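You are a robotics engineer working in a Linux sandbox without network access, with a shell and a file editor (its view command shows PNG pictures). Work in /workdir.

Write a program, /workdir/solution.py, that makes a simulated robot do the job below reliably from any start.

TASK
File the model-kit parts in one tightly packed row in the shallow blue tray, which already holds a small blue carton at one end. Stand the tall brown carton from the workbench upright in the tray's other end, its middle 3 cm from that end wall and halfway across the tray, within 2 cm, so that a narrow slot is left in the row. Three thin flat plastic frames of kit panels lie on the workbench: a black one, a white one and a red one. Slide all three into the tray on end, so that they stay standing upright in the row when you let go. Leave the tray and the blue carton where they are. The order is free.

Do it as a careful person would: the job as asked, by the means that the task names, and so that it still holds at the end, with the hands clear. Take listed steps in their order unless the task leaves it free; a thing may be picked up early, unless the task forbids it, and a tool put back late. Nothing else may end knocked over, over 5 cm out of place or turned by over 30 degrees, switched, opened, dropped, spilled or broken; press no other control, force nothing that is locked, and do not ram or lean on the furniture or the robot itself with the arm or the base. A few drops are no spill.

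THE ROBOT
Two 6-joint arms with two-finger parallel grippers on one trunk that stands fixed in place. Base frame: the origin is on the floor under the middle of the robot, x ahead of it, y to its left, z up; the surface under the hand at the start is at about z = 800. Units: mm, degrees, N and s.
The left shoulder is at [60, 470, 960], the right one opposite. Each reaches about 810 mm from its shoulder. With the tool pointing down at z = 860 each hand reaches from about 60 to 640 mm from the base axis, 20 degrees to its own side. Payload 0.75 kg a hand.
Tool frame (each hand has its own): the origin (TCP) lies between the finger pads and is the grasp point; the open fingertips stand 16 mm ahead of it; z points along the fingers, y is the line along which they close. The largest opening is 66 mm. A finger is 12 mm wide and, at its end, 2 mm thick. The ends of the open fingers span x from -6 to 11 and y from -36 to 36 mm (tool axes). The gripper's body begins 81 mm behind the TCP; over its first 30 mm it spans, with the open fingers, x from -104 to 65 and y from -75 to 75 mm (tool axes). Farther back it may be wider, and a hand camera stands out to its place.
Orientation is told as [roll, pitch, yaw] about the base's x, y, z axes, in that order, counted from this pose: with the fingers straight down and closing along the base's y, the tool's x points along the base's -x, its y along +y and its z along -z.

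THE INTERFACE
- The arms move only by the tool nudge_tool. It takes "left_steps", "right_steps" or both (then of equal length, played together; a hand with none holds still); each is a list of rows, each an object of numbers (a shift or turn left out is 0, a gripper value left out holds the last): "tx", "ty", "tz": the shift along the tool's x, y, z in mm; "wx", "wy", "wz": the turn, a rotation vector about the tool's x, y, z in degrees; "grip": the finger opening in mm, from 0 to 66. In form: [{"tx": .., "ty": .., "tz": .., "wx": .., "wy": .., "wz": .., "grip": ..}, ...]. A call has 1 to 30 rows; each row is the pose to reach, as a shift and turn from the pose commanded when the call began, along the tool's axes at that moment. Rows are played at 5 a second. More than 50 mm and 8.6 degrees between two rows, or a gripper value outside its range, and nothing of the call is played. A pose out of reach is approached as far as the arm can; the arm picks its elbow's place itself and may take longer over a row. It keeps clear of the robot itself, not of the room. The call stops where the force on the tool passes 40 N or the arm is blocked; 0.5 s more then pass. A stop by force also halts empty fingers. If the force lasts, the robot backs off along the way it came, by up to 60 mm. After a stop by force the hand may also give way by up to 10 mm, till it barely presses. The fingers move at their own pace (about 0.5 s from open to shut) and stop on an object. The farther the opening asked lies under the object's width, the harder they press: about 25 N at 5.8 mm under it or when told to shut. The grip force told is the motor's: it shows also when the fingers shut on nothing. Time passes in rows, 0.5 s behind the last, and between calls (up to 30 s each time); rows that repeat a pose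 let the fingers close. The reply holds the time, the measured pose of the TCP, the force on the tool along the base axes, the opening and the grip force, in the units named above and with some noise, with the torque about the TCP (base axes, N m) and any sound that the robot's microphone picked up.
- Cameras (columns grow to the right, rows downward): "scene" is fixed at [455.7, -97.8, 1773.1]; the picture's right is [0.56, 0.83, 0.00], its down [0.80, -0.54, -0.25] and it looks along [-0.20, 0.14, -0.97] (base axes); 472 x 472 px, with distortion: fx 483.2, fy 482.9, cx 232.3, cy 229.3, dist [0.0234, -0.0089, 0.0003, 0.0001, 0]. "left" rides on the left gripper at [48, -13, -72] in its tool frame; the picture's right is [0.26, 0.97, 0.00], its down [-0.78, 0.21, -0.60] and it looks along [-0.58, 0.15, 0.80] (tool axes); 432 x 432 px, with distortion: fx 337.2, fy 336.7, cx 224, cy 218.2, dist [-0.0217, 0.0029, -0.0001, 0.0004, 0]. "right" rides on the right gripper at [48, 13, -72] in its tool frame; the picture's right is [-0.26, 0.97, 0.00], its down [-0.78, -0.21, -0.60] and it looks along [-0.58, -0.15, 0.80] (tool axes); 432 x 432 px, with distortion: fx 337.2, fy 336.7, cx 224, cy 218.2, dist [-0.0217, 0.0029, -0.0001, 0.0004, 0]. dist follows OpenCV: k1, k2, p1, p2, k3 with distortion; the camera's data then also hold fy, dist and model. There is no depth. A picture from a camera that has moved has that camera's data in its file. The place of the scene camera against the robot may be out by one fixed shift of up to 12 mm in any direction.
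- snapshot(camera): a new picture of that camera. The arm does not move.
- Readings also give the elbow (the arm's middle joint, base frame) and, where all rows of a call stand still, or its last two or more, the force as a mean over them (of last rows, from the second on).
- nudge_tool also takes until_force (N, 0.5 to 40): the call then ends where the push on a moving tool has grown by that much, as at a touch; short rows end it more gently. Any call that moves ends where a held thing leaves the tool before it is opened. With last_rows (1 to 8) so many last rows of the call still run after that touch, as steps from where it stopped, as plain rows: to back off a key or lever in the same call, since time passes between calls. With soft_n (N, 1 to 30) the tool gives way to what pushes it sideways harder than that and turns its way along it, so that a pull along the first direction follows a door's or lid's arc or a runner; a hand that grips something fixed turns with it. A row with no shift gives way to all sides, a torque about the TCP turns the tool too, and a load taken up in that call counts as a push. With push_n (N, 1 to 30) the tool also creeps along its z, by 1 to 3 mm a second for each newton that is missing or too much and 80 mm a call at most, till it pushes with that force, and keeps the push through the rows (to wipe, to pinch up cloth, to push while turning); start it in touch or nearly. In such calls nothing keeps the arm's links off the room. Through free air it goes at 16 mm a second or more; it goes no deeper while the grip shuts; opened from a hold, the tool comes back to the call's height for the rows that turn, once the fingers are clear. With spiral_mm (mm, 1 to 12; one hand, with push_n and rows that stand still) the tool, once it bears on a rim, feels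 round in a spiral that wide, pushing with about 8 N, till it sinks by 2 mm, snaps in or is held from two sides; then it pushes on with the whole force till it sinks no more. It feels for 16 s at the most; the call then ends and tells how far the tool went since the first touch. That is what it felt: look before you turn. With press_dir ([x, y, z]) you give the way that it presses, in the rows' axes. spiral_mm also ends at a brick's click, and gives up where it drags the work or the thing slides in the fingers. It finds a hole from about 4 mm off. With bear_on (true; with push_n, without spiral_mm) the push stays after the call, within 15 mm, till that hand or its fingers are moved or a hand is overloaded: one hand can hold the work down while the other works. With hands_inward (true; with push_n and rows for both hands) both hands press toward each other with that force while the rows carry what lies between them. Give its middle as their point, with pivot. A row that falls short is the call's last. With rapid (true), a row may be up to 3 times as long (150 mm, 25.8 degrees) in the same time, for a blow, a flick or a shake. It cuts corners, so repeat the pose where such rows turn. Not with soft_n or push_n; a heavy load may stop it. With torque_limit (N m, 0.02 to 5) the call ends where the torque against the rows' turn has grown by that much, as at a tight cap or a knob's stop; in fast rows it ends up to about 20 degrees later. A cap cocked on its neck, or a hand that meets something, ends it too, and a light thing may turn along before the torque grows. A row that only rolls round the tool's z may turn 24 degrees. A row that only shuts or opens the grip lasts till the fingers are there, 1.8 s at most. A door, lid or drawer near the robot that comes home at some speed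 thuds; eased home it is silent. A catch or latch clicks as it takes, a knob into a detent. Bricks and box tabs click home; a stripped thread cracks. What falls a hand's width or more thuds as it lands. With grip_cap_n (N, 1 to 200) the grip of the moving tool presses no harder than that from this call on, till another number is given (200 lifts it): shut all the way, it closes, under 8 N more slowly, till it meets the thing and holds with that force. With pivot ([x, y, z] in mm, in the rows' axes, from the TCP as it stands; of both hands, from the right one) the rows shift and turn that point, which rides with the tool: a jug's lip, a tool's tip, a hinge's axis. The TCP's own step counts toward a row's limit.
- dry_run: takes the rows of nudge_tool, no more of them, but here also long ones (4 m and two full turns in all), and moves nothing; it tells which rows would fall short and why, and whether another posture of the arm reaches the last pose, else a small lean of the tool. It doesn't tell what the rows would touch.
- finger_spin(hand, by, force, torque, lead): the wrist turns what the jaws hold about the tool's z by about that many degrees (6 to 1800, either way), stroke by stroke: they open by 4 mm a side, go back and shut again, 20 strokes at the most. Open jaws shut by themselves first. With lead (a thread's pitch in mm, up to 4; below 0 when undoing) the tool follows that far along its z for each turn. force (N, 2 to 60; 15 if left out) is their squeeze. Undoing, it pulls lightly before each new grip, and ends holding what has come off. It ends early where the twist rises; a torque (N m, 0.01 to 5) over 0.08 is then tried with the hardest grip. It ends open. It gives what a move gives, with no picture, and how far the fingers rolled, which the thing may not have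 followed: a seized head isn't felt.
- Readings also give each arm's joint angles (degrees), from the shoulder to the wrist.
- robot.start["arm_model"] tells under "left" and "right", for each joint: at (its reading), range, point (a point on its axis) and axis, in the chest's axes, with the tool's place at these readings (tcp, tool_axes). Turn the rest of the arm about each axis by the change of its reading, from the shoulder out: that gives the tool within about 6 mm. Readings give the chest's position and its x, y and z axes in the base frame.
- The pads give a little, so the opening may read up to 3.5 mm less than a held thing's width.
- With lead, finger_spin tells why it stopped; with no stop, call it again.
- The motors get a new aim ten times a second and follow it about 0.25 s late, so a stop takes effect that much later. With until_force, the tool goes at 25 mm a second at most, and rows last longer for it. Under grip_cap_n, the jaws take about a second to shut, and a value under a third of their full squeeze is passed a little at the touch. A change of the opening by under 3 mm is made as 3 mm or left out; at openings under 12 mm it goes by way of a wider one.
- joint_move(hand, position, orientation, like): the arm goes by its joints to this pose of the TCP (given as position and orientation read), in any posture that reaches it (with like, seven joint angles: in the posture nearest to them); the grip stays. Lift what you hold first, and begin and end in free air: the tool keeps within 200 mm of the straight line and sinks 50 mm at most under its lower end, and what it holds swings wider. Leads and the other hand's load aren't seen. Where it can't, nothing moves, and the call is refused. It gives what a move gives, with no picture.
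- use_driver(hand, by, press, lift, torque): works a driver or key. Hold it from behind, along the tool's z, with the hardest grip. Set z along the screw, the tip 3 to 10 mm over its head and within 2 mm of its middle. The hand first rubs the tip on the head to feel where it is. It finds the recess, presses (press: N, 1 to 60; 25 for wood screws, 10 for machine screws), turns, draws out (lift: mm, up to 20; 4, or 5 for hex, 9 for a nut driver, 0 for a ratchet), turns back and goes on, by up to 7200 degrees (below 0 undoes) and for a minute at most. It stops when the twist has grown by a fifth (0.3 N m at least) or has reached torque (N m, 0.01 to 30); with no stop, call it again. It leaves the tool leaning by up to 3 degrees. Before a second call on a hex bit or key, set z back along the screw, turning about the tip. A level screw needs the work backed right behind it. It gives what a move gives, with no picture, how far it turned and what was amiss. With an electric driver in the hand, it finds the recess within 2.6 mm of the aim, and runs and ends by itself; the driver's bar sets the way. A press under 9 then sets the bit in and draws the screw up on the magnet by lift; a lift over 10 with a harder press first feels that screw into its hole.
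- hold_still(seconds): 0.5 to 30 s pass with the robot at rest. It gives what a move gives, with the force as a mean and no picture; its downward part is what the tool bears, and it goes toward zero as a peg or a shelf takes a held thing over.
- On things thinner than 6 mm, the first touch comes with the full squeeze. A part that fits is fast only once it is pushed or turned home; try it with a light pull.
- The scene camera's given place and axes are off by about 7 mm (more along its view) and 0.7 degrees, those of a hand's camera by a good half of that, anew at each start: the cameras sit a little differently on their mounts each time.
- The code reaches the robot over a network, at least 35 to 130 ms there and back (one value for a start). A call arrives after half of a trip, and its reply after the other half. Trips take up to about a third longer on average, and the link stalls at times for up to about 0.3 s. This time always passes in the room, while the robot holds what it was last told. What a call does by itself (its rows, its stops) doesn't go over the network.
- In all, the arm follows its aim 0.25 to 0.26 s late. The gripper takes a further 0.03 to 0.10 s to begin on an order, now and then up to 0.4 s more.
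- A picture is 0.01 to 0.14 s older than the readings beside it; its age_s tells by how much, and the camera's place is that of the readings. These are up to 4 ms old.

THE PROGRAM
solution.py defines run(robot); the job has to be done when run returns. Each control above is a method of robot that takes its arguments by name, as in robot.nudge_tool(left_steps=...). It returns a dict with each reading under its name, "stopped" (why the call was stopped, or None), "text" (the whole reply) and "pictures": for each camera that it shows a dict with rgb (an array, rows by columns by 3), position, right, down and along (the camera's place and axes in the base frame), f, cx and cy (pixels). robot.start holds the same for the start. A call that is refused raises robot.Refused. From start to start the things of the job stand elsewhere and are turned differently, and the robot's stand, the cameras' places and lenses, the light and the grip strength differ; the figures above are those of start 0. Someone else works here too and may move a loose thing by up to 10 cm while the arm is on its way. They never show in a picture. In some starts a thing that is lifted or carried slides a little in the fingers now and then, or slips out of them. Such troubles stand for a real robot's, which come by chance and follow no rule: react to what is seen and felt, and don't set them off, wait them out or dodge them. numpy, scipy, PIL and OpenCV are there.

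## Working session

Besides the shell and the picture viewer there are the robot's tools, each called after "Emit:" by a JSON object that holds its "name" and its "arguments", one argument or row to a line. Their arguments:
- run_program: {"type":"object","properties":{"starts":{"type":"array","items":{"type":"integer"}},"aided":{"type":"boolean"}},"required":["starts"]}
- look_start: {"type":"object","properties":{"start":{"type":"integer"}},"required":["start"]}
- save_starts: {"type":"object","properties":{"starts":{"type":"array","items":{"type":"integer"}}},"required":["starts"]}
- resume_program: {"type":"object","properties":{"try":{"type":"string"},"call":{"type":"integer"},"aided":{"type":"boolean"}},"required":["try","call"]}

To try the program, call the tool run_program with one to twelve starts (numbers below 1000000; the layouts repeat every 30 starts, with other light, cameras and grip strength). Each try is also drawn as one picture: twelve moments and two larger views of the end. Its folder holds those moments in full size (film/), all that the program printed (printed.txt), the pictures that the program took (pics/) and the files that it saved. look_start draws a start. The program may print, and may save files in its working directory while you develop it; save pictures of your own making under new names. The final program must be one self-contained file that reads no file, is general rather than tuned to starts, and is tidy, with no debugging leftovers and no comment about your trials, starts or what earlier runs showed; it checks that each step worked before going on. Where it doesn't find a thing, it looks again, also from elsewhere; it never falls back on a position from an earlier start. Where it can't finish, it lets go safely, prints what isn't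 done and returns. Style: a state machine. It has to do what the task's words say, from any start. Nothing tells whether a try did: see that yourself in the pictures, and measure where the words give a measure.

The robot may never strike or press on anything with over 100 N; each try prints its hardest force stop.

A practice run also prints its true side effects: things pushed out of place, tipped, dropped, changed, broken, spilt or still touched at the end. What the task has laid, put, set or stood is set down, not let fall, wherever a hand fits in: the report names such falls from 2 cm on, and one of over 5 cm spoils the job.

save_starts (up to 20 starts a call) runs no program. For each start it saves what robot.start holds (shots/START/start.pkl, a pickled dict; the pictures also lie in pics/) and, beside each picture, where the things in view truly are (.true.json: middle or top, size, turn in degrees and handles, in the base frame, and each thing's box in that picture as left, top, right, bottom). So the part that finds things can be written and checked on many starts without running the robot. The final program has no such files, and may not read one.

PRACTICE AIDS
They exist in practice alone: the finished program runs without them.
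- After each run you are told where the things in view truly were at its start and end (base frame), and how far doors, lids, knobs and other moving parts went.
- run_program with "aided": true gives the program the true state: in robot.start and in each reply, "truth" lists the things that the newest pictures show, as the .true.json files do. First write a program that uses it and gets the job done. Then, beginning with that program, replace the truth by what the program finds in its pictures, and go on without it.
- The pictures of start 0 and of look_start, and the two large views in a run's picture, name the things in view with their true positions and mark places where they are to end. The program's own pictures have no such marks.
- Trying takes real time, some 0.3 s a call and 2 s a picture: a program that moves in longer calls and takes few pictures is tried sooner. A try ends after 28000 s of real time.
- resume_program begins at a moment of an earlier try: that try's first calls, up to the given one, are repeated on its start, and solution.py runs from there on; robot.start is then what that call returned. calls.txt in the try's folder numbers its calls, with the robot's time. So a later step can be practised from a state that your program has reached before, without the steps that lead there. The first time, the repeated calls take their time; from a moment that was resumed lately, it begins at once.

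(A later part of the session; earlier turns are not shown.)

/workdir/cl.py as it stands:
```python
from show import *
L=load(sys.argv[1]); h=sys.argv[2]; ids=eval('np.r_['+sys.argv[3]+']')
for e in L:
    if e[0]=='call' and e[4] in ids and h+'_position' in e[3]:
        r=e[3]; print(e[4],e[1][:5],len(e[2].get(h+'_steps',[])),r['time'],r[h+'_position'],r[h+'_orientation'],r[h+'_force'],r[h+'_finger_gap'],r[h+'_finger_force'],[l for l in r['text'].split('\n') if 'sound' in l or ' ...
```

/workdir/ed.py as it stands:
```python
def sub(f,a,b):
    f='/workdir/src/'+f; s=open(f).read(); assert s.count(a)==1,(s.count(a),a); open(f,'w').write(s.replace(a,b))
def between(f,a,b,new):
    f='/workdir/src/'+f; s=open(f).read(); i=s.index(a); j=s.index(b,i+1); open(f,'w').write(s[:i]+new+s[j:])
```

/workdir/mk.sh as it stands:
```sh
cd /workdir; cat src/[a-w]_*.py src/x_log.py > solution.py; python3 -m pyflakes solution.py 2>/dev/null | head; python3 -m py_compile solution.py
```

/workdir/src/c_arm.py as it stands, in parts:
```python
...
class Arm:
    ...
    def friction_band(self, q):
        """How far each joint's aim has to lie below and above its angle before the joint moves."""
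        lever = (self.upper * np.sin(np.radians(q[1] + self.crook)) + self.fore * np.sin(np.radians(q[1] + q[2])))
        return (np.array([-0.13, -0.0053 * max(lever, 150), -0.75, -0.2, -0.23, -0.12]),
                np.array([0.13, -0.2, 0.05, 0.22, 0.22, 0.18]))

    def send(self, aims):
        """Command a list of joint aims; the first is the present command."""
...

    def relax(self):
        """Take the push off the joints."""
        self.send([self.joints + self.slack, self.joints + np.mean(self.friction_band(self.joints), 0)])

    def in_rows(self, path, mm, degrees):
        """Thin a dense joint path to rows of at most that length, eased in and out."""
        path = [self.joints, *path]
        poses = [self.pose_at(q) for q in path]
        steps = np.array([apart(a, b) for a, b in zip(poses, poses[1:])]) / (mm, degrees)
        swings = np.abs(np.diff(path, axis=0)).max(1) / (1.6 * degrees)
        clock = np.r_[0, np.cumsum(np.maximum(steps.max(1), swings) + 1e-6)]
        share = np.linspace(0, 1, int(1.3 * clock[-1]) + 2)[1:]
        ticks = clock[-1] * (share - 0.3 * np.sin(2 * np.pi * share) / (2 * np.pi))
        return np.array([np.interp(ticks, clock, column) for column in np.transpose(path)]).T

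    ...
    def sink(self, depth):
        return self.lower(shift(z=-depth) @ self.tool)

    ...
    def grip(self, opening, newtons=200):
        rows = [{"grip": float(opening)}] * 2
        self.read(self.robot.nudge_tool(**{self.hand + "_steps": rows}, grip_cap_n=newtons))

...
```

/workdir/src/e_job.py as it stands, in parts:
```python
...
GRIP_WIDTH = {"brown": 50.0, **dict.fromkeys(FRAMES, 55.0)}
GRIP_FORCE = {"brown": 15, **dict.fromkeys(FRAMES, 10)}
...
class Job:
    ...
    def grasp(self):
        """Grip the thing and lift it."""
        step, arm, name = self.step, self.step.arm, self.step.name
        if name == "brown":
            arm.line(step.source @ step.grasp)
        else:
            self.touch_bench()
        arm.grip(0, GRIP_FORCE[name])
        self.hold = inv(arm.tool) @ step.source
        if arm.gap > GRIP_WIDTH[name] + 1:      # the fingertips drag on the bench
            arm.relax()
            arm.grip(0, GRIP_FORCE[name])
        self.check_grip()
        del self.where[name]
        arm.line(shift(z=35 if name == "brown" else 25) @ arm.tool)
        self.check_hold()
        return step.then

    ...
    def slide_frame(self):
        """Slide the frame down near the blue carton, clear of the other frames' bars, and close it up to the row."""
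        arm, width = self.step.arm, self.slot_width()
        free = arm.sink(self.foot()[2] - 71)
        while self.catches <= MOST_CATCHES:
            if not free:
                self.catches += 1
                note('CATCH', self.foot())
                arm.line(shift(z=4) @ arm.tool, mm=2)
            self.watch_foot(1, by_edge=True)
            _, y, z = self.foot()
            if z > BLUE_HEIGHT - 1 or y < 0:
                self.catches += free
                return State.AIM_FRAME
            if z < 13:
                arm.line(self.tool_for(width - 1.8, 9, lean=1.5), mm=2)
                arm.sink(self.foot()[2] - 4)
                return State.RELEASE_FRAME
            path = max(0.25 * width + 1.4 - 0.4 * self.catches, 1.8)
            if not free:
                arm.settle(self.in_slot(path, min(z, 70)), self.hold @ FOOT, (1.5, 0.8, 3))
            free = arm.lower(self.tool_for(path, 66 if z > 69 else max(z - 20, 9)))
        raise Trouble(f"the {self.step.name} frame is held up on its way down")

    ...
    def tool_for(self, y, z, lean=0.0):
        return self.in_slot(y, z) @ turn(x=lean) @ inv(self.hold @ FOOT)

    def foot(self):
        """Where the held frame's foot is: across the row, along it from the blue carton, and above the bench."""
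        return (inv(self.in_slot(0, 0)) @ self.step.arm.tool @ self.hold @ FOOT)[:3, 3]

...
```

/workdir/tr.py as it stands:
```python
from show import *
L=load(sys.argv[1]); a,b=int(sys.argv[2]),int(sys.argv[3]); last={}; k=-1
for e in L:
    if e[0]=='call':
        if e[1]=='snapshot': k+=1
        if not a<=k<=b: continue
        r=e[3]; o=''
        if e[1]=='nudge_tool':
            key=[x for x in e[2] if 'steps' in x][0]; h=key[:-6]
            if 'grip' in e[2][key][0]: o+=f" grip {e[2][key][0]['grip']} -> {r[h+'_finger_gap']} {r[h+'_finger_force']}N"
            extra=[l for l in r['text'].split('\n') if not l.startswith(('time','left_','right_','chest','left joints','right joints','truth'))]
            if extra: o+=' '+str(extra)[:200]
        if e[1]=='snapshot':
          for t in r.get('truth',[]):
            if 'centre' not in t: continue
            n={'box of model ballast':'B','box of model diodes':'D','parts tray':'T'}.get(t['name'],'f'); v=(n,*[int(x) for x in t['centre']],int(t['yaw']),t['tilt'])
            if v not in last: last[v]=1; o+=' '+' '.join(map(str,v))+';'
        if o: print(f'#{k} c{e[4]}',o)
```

View /workdir/m1.png

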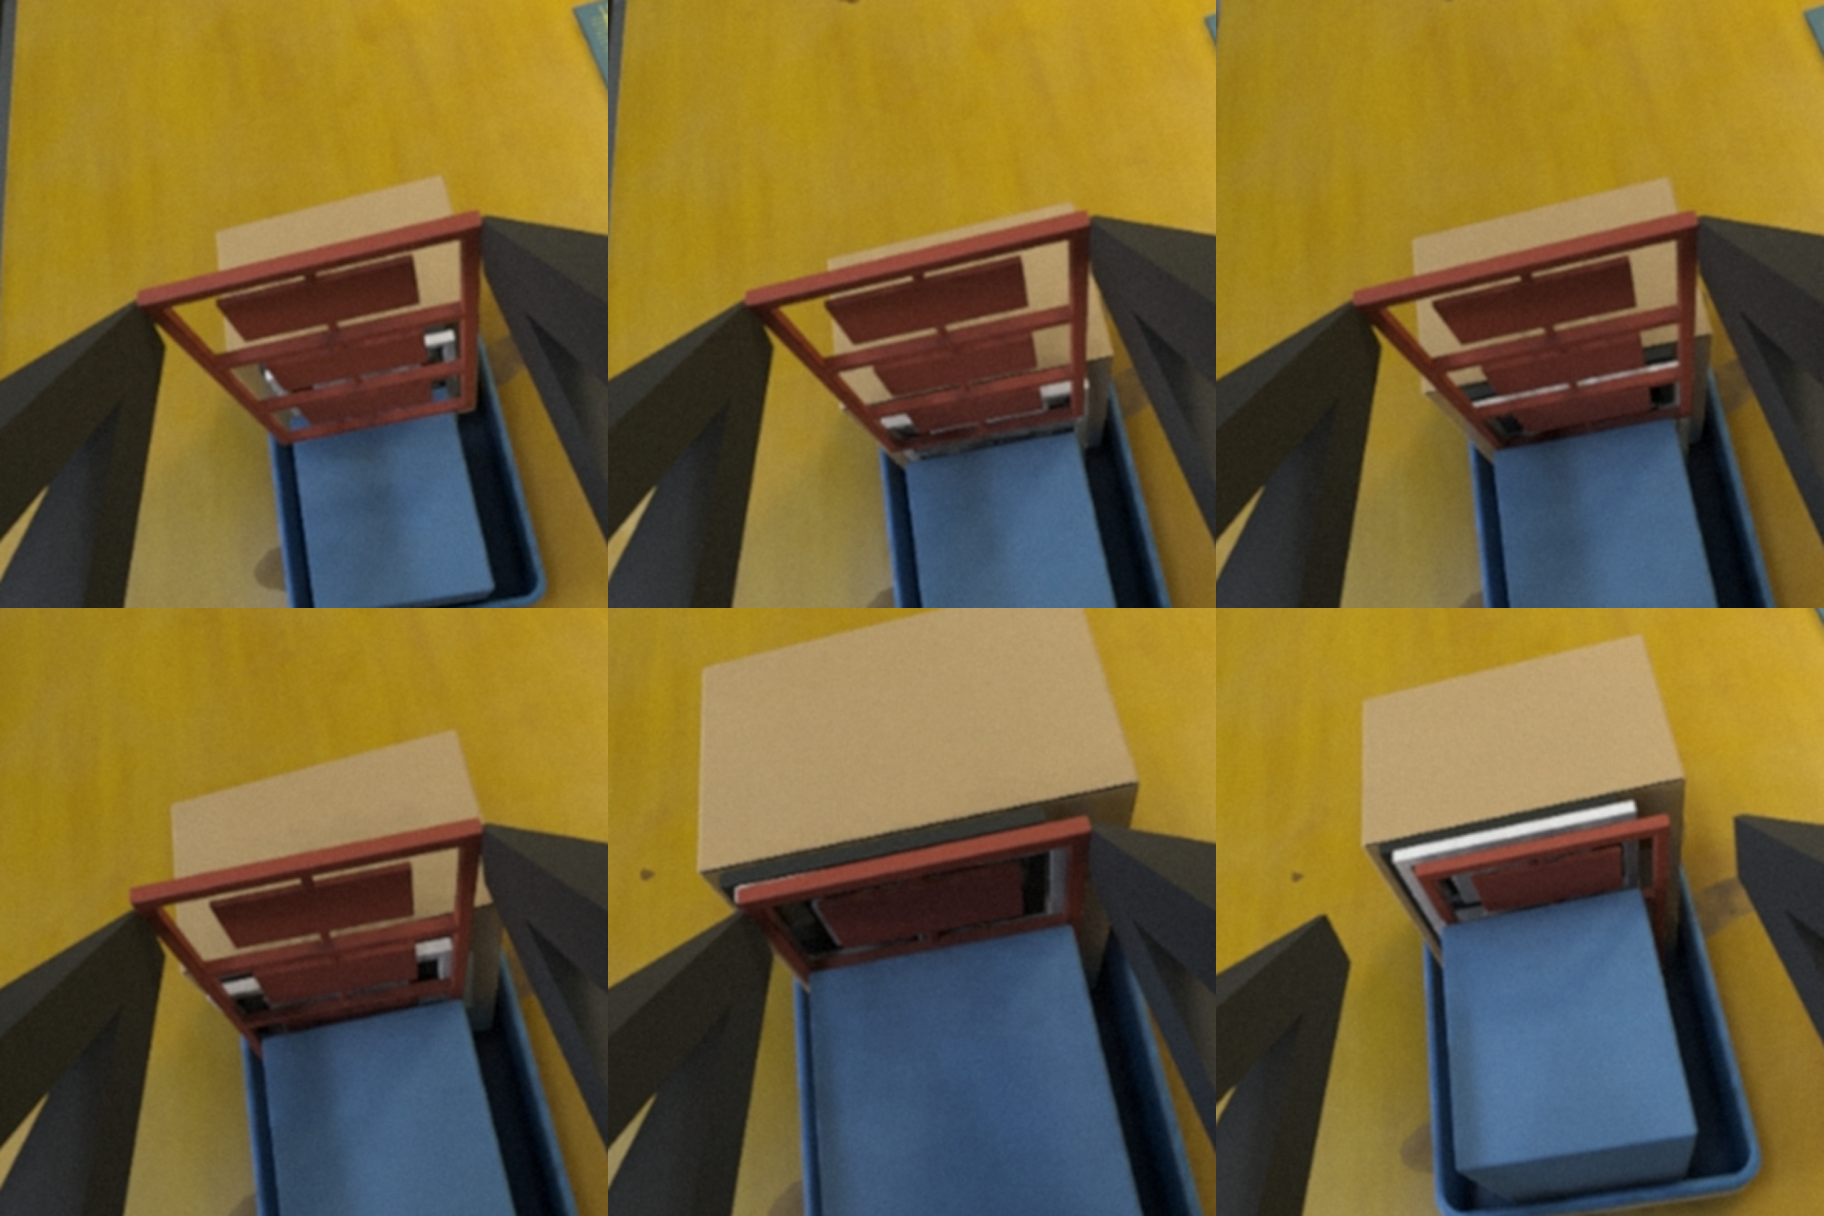

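```bash
cd /workdir && python - <<'E'
from ed import *
sub('e_job.py','self.tool_for(width - 1.8, 9, lean=1.5)','self.tool_for(width - 1.8, 5.5, lean=1.5)')
sub('e_job.py','arm.sink(self.foot()[2] - 4)','arm.sink(max(self.foot()[2] - 4, 0))')
E
python show.py 018_start28 t55:72 | cut -c1-200; python tr.py 018_start28 58 71 | cut -c1-160;  python cl.py 018_start28 left 297:306,317:326,337:347 | grep nudge | cut -c1-120; python show.py 018_start28 '60,65,70' 1.4
```

```text
#55 c287 <blue 0.87 0.96> | [1.6 1.2 1.7] <white 0.96 0.33> <white 0.96 0.32> <white 0.84 0.31> | filed [-3.2 8.7 5.4 1.4 0.2 0.2] | SURVEY
#56 c290 | red [282 369 2] 0.92 0.88 | PLAN | step red left LAY_DOWN 0.77 -15 [276 174 89] | APPROACH
#57 c293 <red 0.92 1.00> | [2.5 3.2 0.4]
#58 c296 <red 0.89 1.00> | [1.6 1.7 0.9] | miss [3.6 2. 19.9 0.1 -0.2 0.2]
#59 c299 <red 0.90 1.00> | [1.6 1.7 0.7] | miss [-1.7 0.2 -0.1 -0. 0.1 0.1] | GRASP
#60 c302 <red 0.92 1.00> | [1.5 1.4 0.6] | touch [-1.1 -0.2 0.3 -0.1 0.1 -0.1] 0.35 | GRASP: the red one is not between the fingers | RECOVER | SURVEY
#61 c310 | red [282 368 3] 0.93 0.88 | PLAN | step red left LAY_DOWN 0.54 -15 [276 174 89] | APPROACH
#62 c313 <red 0.91 1.00> | [0.8 1.3 0.2]
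#63 c316 <red 0.88 1.00> | [1.2 1.1 0.6] | miss [2.1 1. 19.8 -0.2 -0.1 0.9]
#64 c319 <red 0.91 1.00> | [1.5 1.3 0.8] | miss [-0.6 -0.3 0.3 0.1 0.5 -0.1] | GRASP
#65 c322 <red 0.91 1.00> | [1.3 1.2 0.8] | touch [0.1 -0.5 0.4 -0.1 -0.1 -0.1] 0.35 | GRASP: the red one is not between the fingers | RECOVER | SURVEY
#66 c330 | red [282 369 2] 0.93 0.88 | PLAN | step red left LAY_DOWN 0.38 -15 [276 174 89] | APPROACH
#67 c333 <red 0.90 0.99> | [0.3 1. 0.1]
#68 c336 <red 0.88 1.00> | [0.9 1. 0.9] | miss [1.3 0.6 20.4 -0.3 0.2 -0. ]
#69 c339 <red 0.92 1.00> | [1. 1.1 0.7] | miss [0.9 0.6 -1.2 0.1 0.3 -0.2] | GRASP
#70 c342 <red 0.91 1.00> | [1. 1.1 0.8] | touch [0.9 0.8 0.3 0. -0.3 -0.5] 0.27
#71 c348 <red 0.89 1.00> | hold [-1. 0. -0.4 -0. 0.4 -0.1] | LAY_DOWN | down [-2.3 -0.1 -0.1 0. 0.4 0.4] [-5.7 5. 3.1] | SURVEY
#58 c296  B 403 -14 849 0 0; f 400 -41 849 180 90; f 399 -44 849 180 90; f 263 357 801 -87 0; T 402 -51 812 -90 0;
#60 c303  grip 0.0 -> 65.0 8.9N
#60 c305  grip 0.0 -> 64.9 8.5N
#60 c307  grip 66.0 -> 64.7 9.0N
#65 c323  grip 0.0 -> 64.6 8.9N
#65 c325  grip 0.0 -> 64.4 8.5N
#65 c327  grip 66.0 -> 64.4 8.0N
#70 c343  grip 0.0 -> 64.9 8.4N
#70 c345  grip 0.0 -> 54.6 8.1N
#71 c348  f 264 360 824 -87 1;
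#71 c358  grip 66.0 -> 65.5 0.0N
297 nudge 4 425.3 [258.7, 355.9, 828.8] [-1.4, 18.3, 7.4] [2.8, 0.1, 6.3] 66.0 0.0 []
300 nudge 3 427.6 [259.4, 356.0, 820.0] [-1.4, 18.3, 7.2] [1.3, 0.9, 19.1] 66.0 0.0 []
303 nudge 2 434.6 [259.4, 356.5, 819.9] [-1.3, 18.3, 7.3] [0.3, 4.9, 19.0] 65.0 8.9 []
304 nudge 1 435.3 [259.4, 356.4, 819.8] [-1.3, 18.3, 7.3] [-3.9, 4.6, 12.5] 65.0 9.1 []
305 nudge 2 436.3 [259.4, 356.4, 819.8] [-1.3, 18.3, 7.3] [-3.2, 4.2, 10.8] 64.9 8.5 []
317 nudge 4 455.1 [259.5, 355.3, 829.1] [-1.3, 18.7, 7.2] [2.7, -0.4, 8.0] 66.0 0.1 []
320 nudge 3 457.4 [260.4, 355.6, 819.8] [-1.4, 18.1, 7.2] [1.7, -0.6, 18.1] 66.0 0.0 []
323 nudge 2 464.4 [260.5, 356.4, 819.7] [-1.3, 18.1, 7.3] [-1.2, 1.2, 18.5] 64.6 8.9 []
324 nudge 1 465.1 [260.4, 356.4, 819.7] [-1.3, 18.1, 7.3] [-4.1, 0.6, 10.5] 64.5 8.6 []
325 nudge 2 466.1 [260.4, 356.4, 819.7] [-1.3, 18.1, 7.3] [-4.4, 1.5, 10.1] 64.4 8.5 []
337 nudge 4 484.9 [260.8, 356.4, 827.7] [-1.2, 18.5, 7.1] [1.9, -0.8, 7.9] 66.0 0.1 []
340 nudge 3 487.4 [261.0, 356.9, 819.8] [-1.2, 17.9, 7.0] [3.4, 1.8, 19.1] 65.4 0.0 []
343 nudge 2 494.4 [261.1, 356.8, 819.7] [-1.3, 17.9, 7.0] [3.8, 0.7, 20.8] 64.9 8.4 []
344 nudge 1 495.7 [261.1, 356.6, 819.6] [-1.3, 17.8, 7.1] [2.0, -1.8, 6.1] 60.8 5.9 []
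345 nudge 2 496.7 [261.2, 356.5, 819.6] [-1.3, 17.8, 7.2] [2.0, -2.0, 7.0] 54.6 8.1 []
346 nudge 5 498.2 [261.5, 358.4, 842.0] [-1.0, 17.8, 7.2] [0.2, 1.4, -10.7] 54.3 9.3 []
```

View /workdir/m1.png

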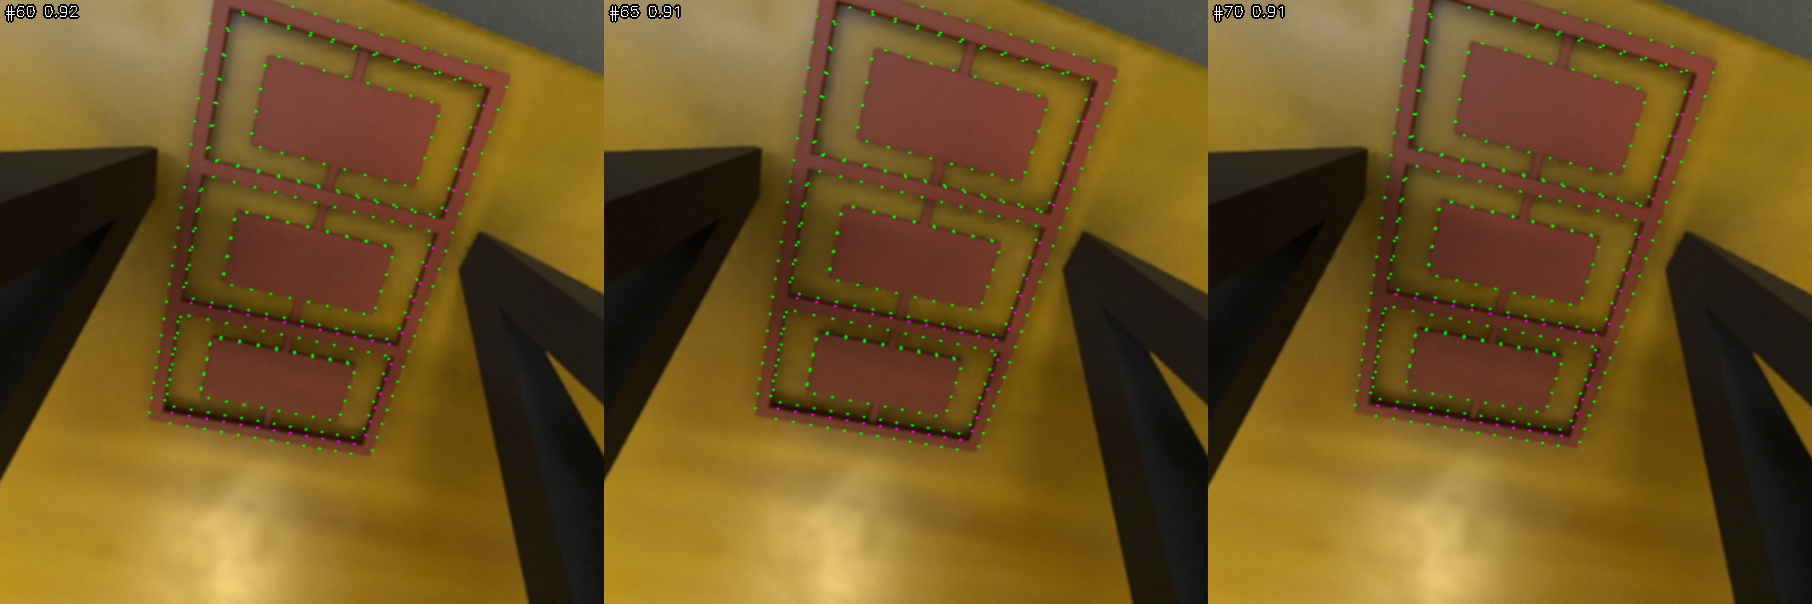

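```bash
cd /workdir && python - <<'E'
from ed import *
between('c_arm.py','    def relax(self):','    def in_rows','''    def relax(self, upward=0.5):
        """Take the push off the joints; with `upward` near 1, shoulder and elbow are on the point of rising."""
        low, high = self.friction_band(self.joints)
        self.send([self.joints + self.slack, self.joints + high + (low - high) * (0.5, upward, upward, 0.5, 0.5, 0.5)])

''')
sub('e_job.py','''        if arm.gap > GRIP_WIDTH[name] + 1:      # the fingertips drag on the bench
            arm.relax()
            arm.grip(0, GRIP_FORCE[name])
''','''        for upward in (0.55, 0.8, 1.0):
            if arm.gap > GRIP_WIDTH[name] + 1:      # the fingertips drag on the bench
                arm.relax(upward)
                arm.grip(0, GRIP_FORCE[name])
''')
E
sh mk.sh; python show.py 018_start4 t4:12 | cut -c1-250; python tr.py 018_start4 5 12 | cut -c1-200
```

```text
#4 c21 <black 0.92 0.86> | [2.2 6.3 0.4]
#5 c24 <black 0.91 0.95> | [2.4 2.6 -0.9] | miss [-3. 2.7 18.4 -1. 0.2 -0.1]
#6 c29 <black 0.89 0.98> | [2.5 2.9 -1.3] | miss [-0.2 -0.6 -0.9 -0. 0.3 0.3] | GRASP
#7 c32 <black 0.89 0.99> | [2.8 2.9 -1.2] | touch [0.9 -0.9 0.7 0.2 -0.4 -0.2] 0.58
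#8 c36 <black 0.35 0.42> | hold [-0.5 3.7 -2.8 -0.4 6.1 -2.3] | GRASP: the black frame sits badly in the fingers | RECOVER STOP 37 stopped in row 1 (left hand): the held thing left the tool; the commanded pose is now the measured one | RECOVER: stopp
#9 c43 | white [307 250 68] 1.00 1.00 | red [319 372 45] 0.96 1.00 | black [323 -10 95] 1.00 0.81 | brown [444 287 0] 0.86 1.00 | PLAN | step black left LAY_DOWN 0.31 30 [309 -27 -45] | APPROACH
#10 c47 <black 0.95 0.90> | [1.5 3.3 0.2]
#11 c50 <black 0.25 0.09> | APPROACH: the left camera does not show the black one where it was | RECOVER | SURVEY
#5 c24  B 420 276 845 0 0; f 296 -27 801 -173 0; f 282 238 801 158 0; f 294 361 801 135 0; D 400 -30 839 -90 0; T 400 0 812 -90 0;
#7 c33  grip 0.0 -> 54.3 9.6N
#8 c36  f 298 -25 801 -175 0;
#8 c37  ['stopped in row 1 (left hand): the held thing left the tool; the commanded pose is now the measured one']
#8 c39  grip 66.0 -> 65.6 0.1N
#11 c50  f 246 -16 801 -177 0;
#11 c52  grip 66.0 -> 65.6 0.0N
```

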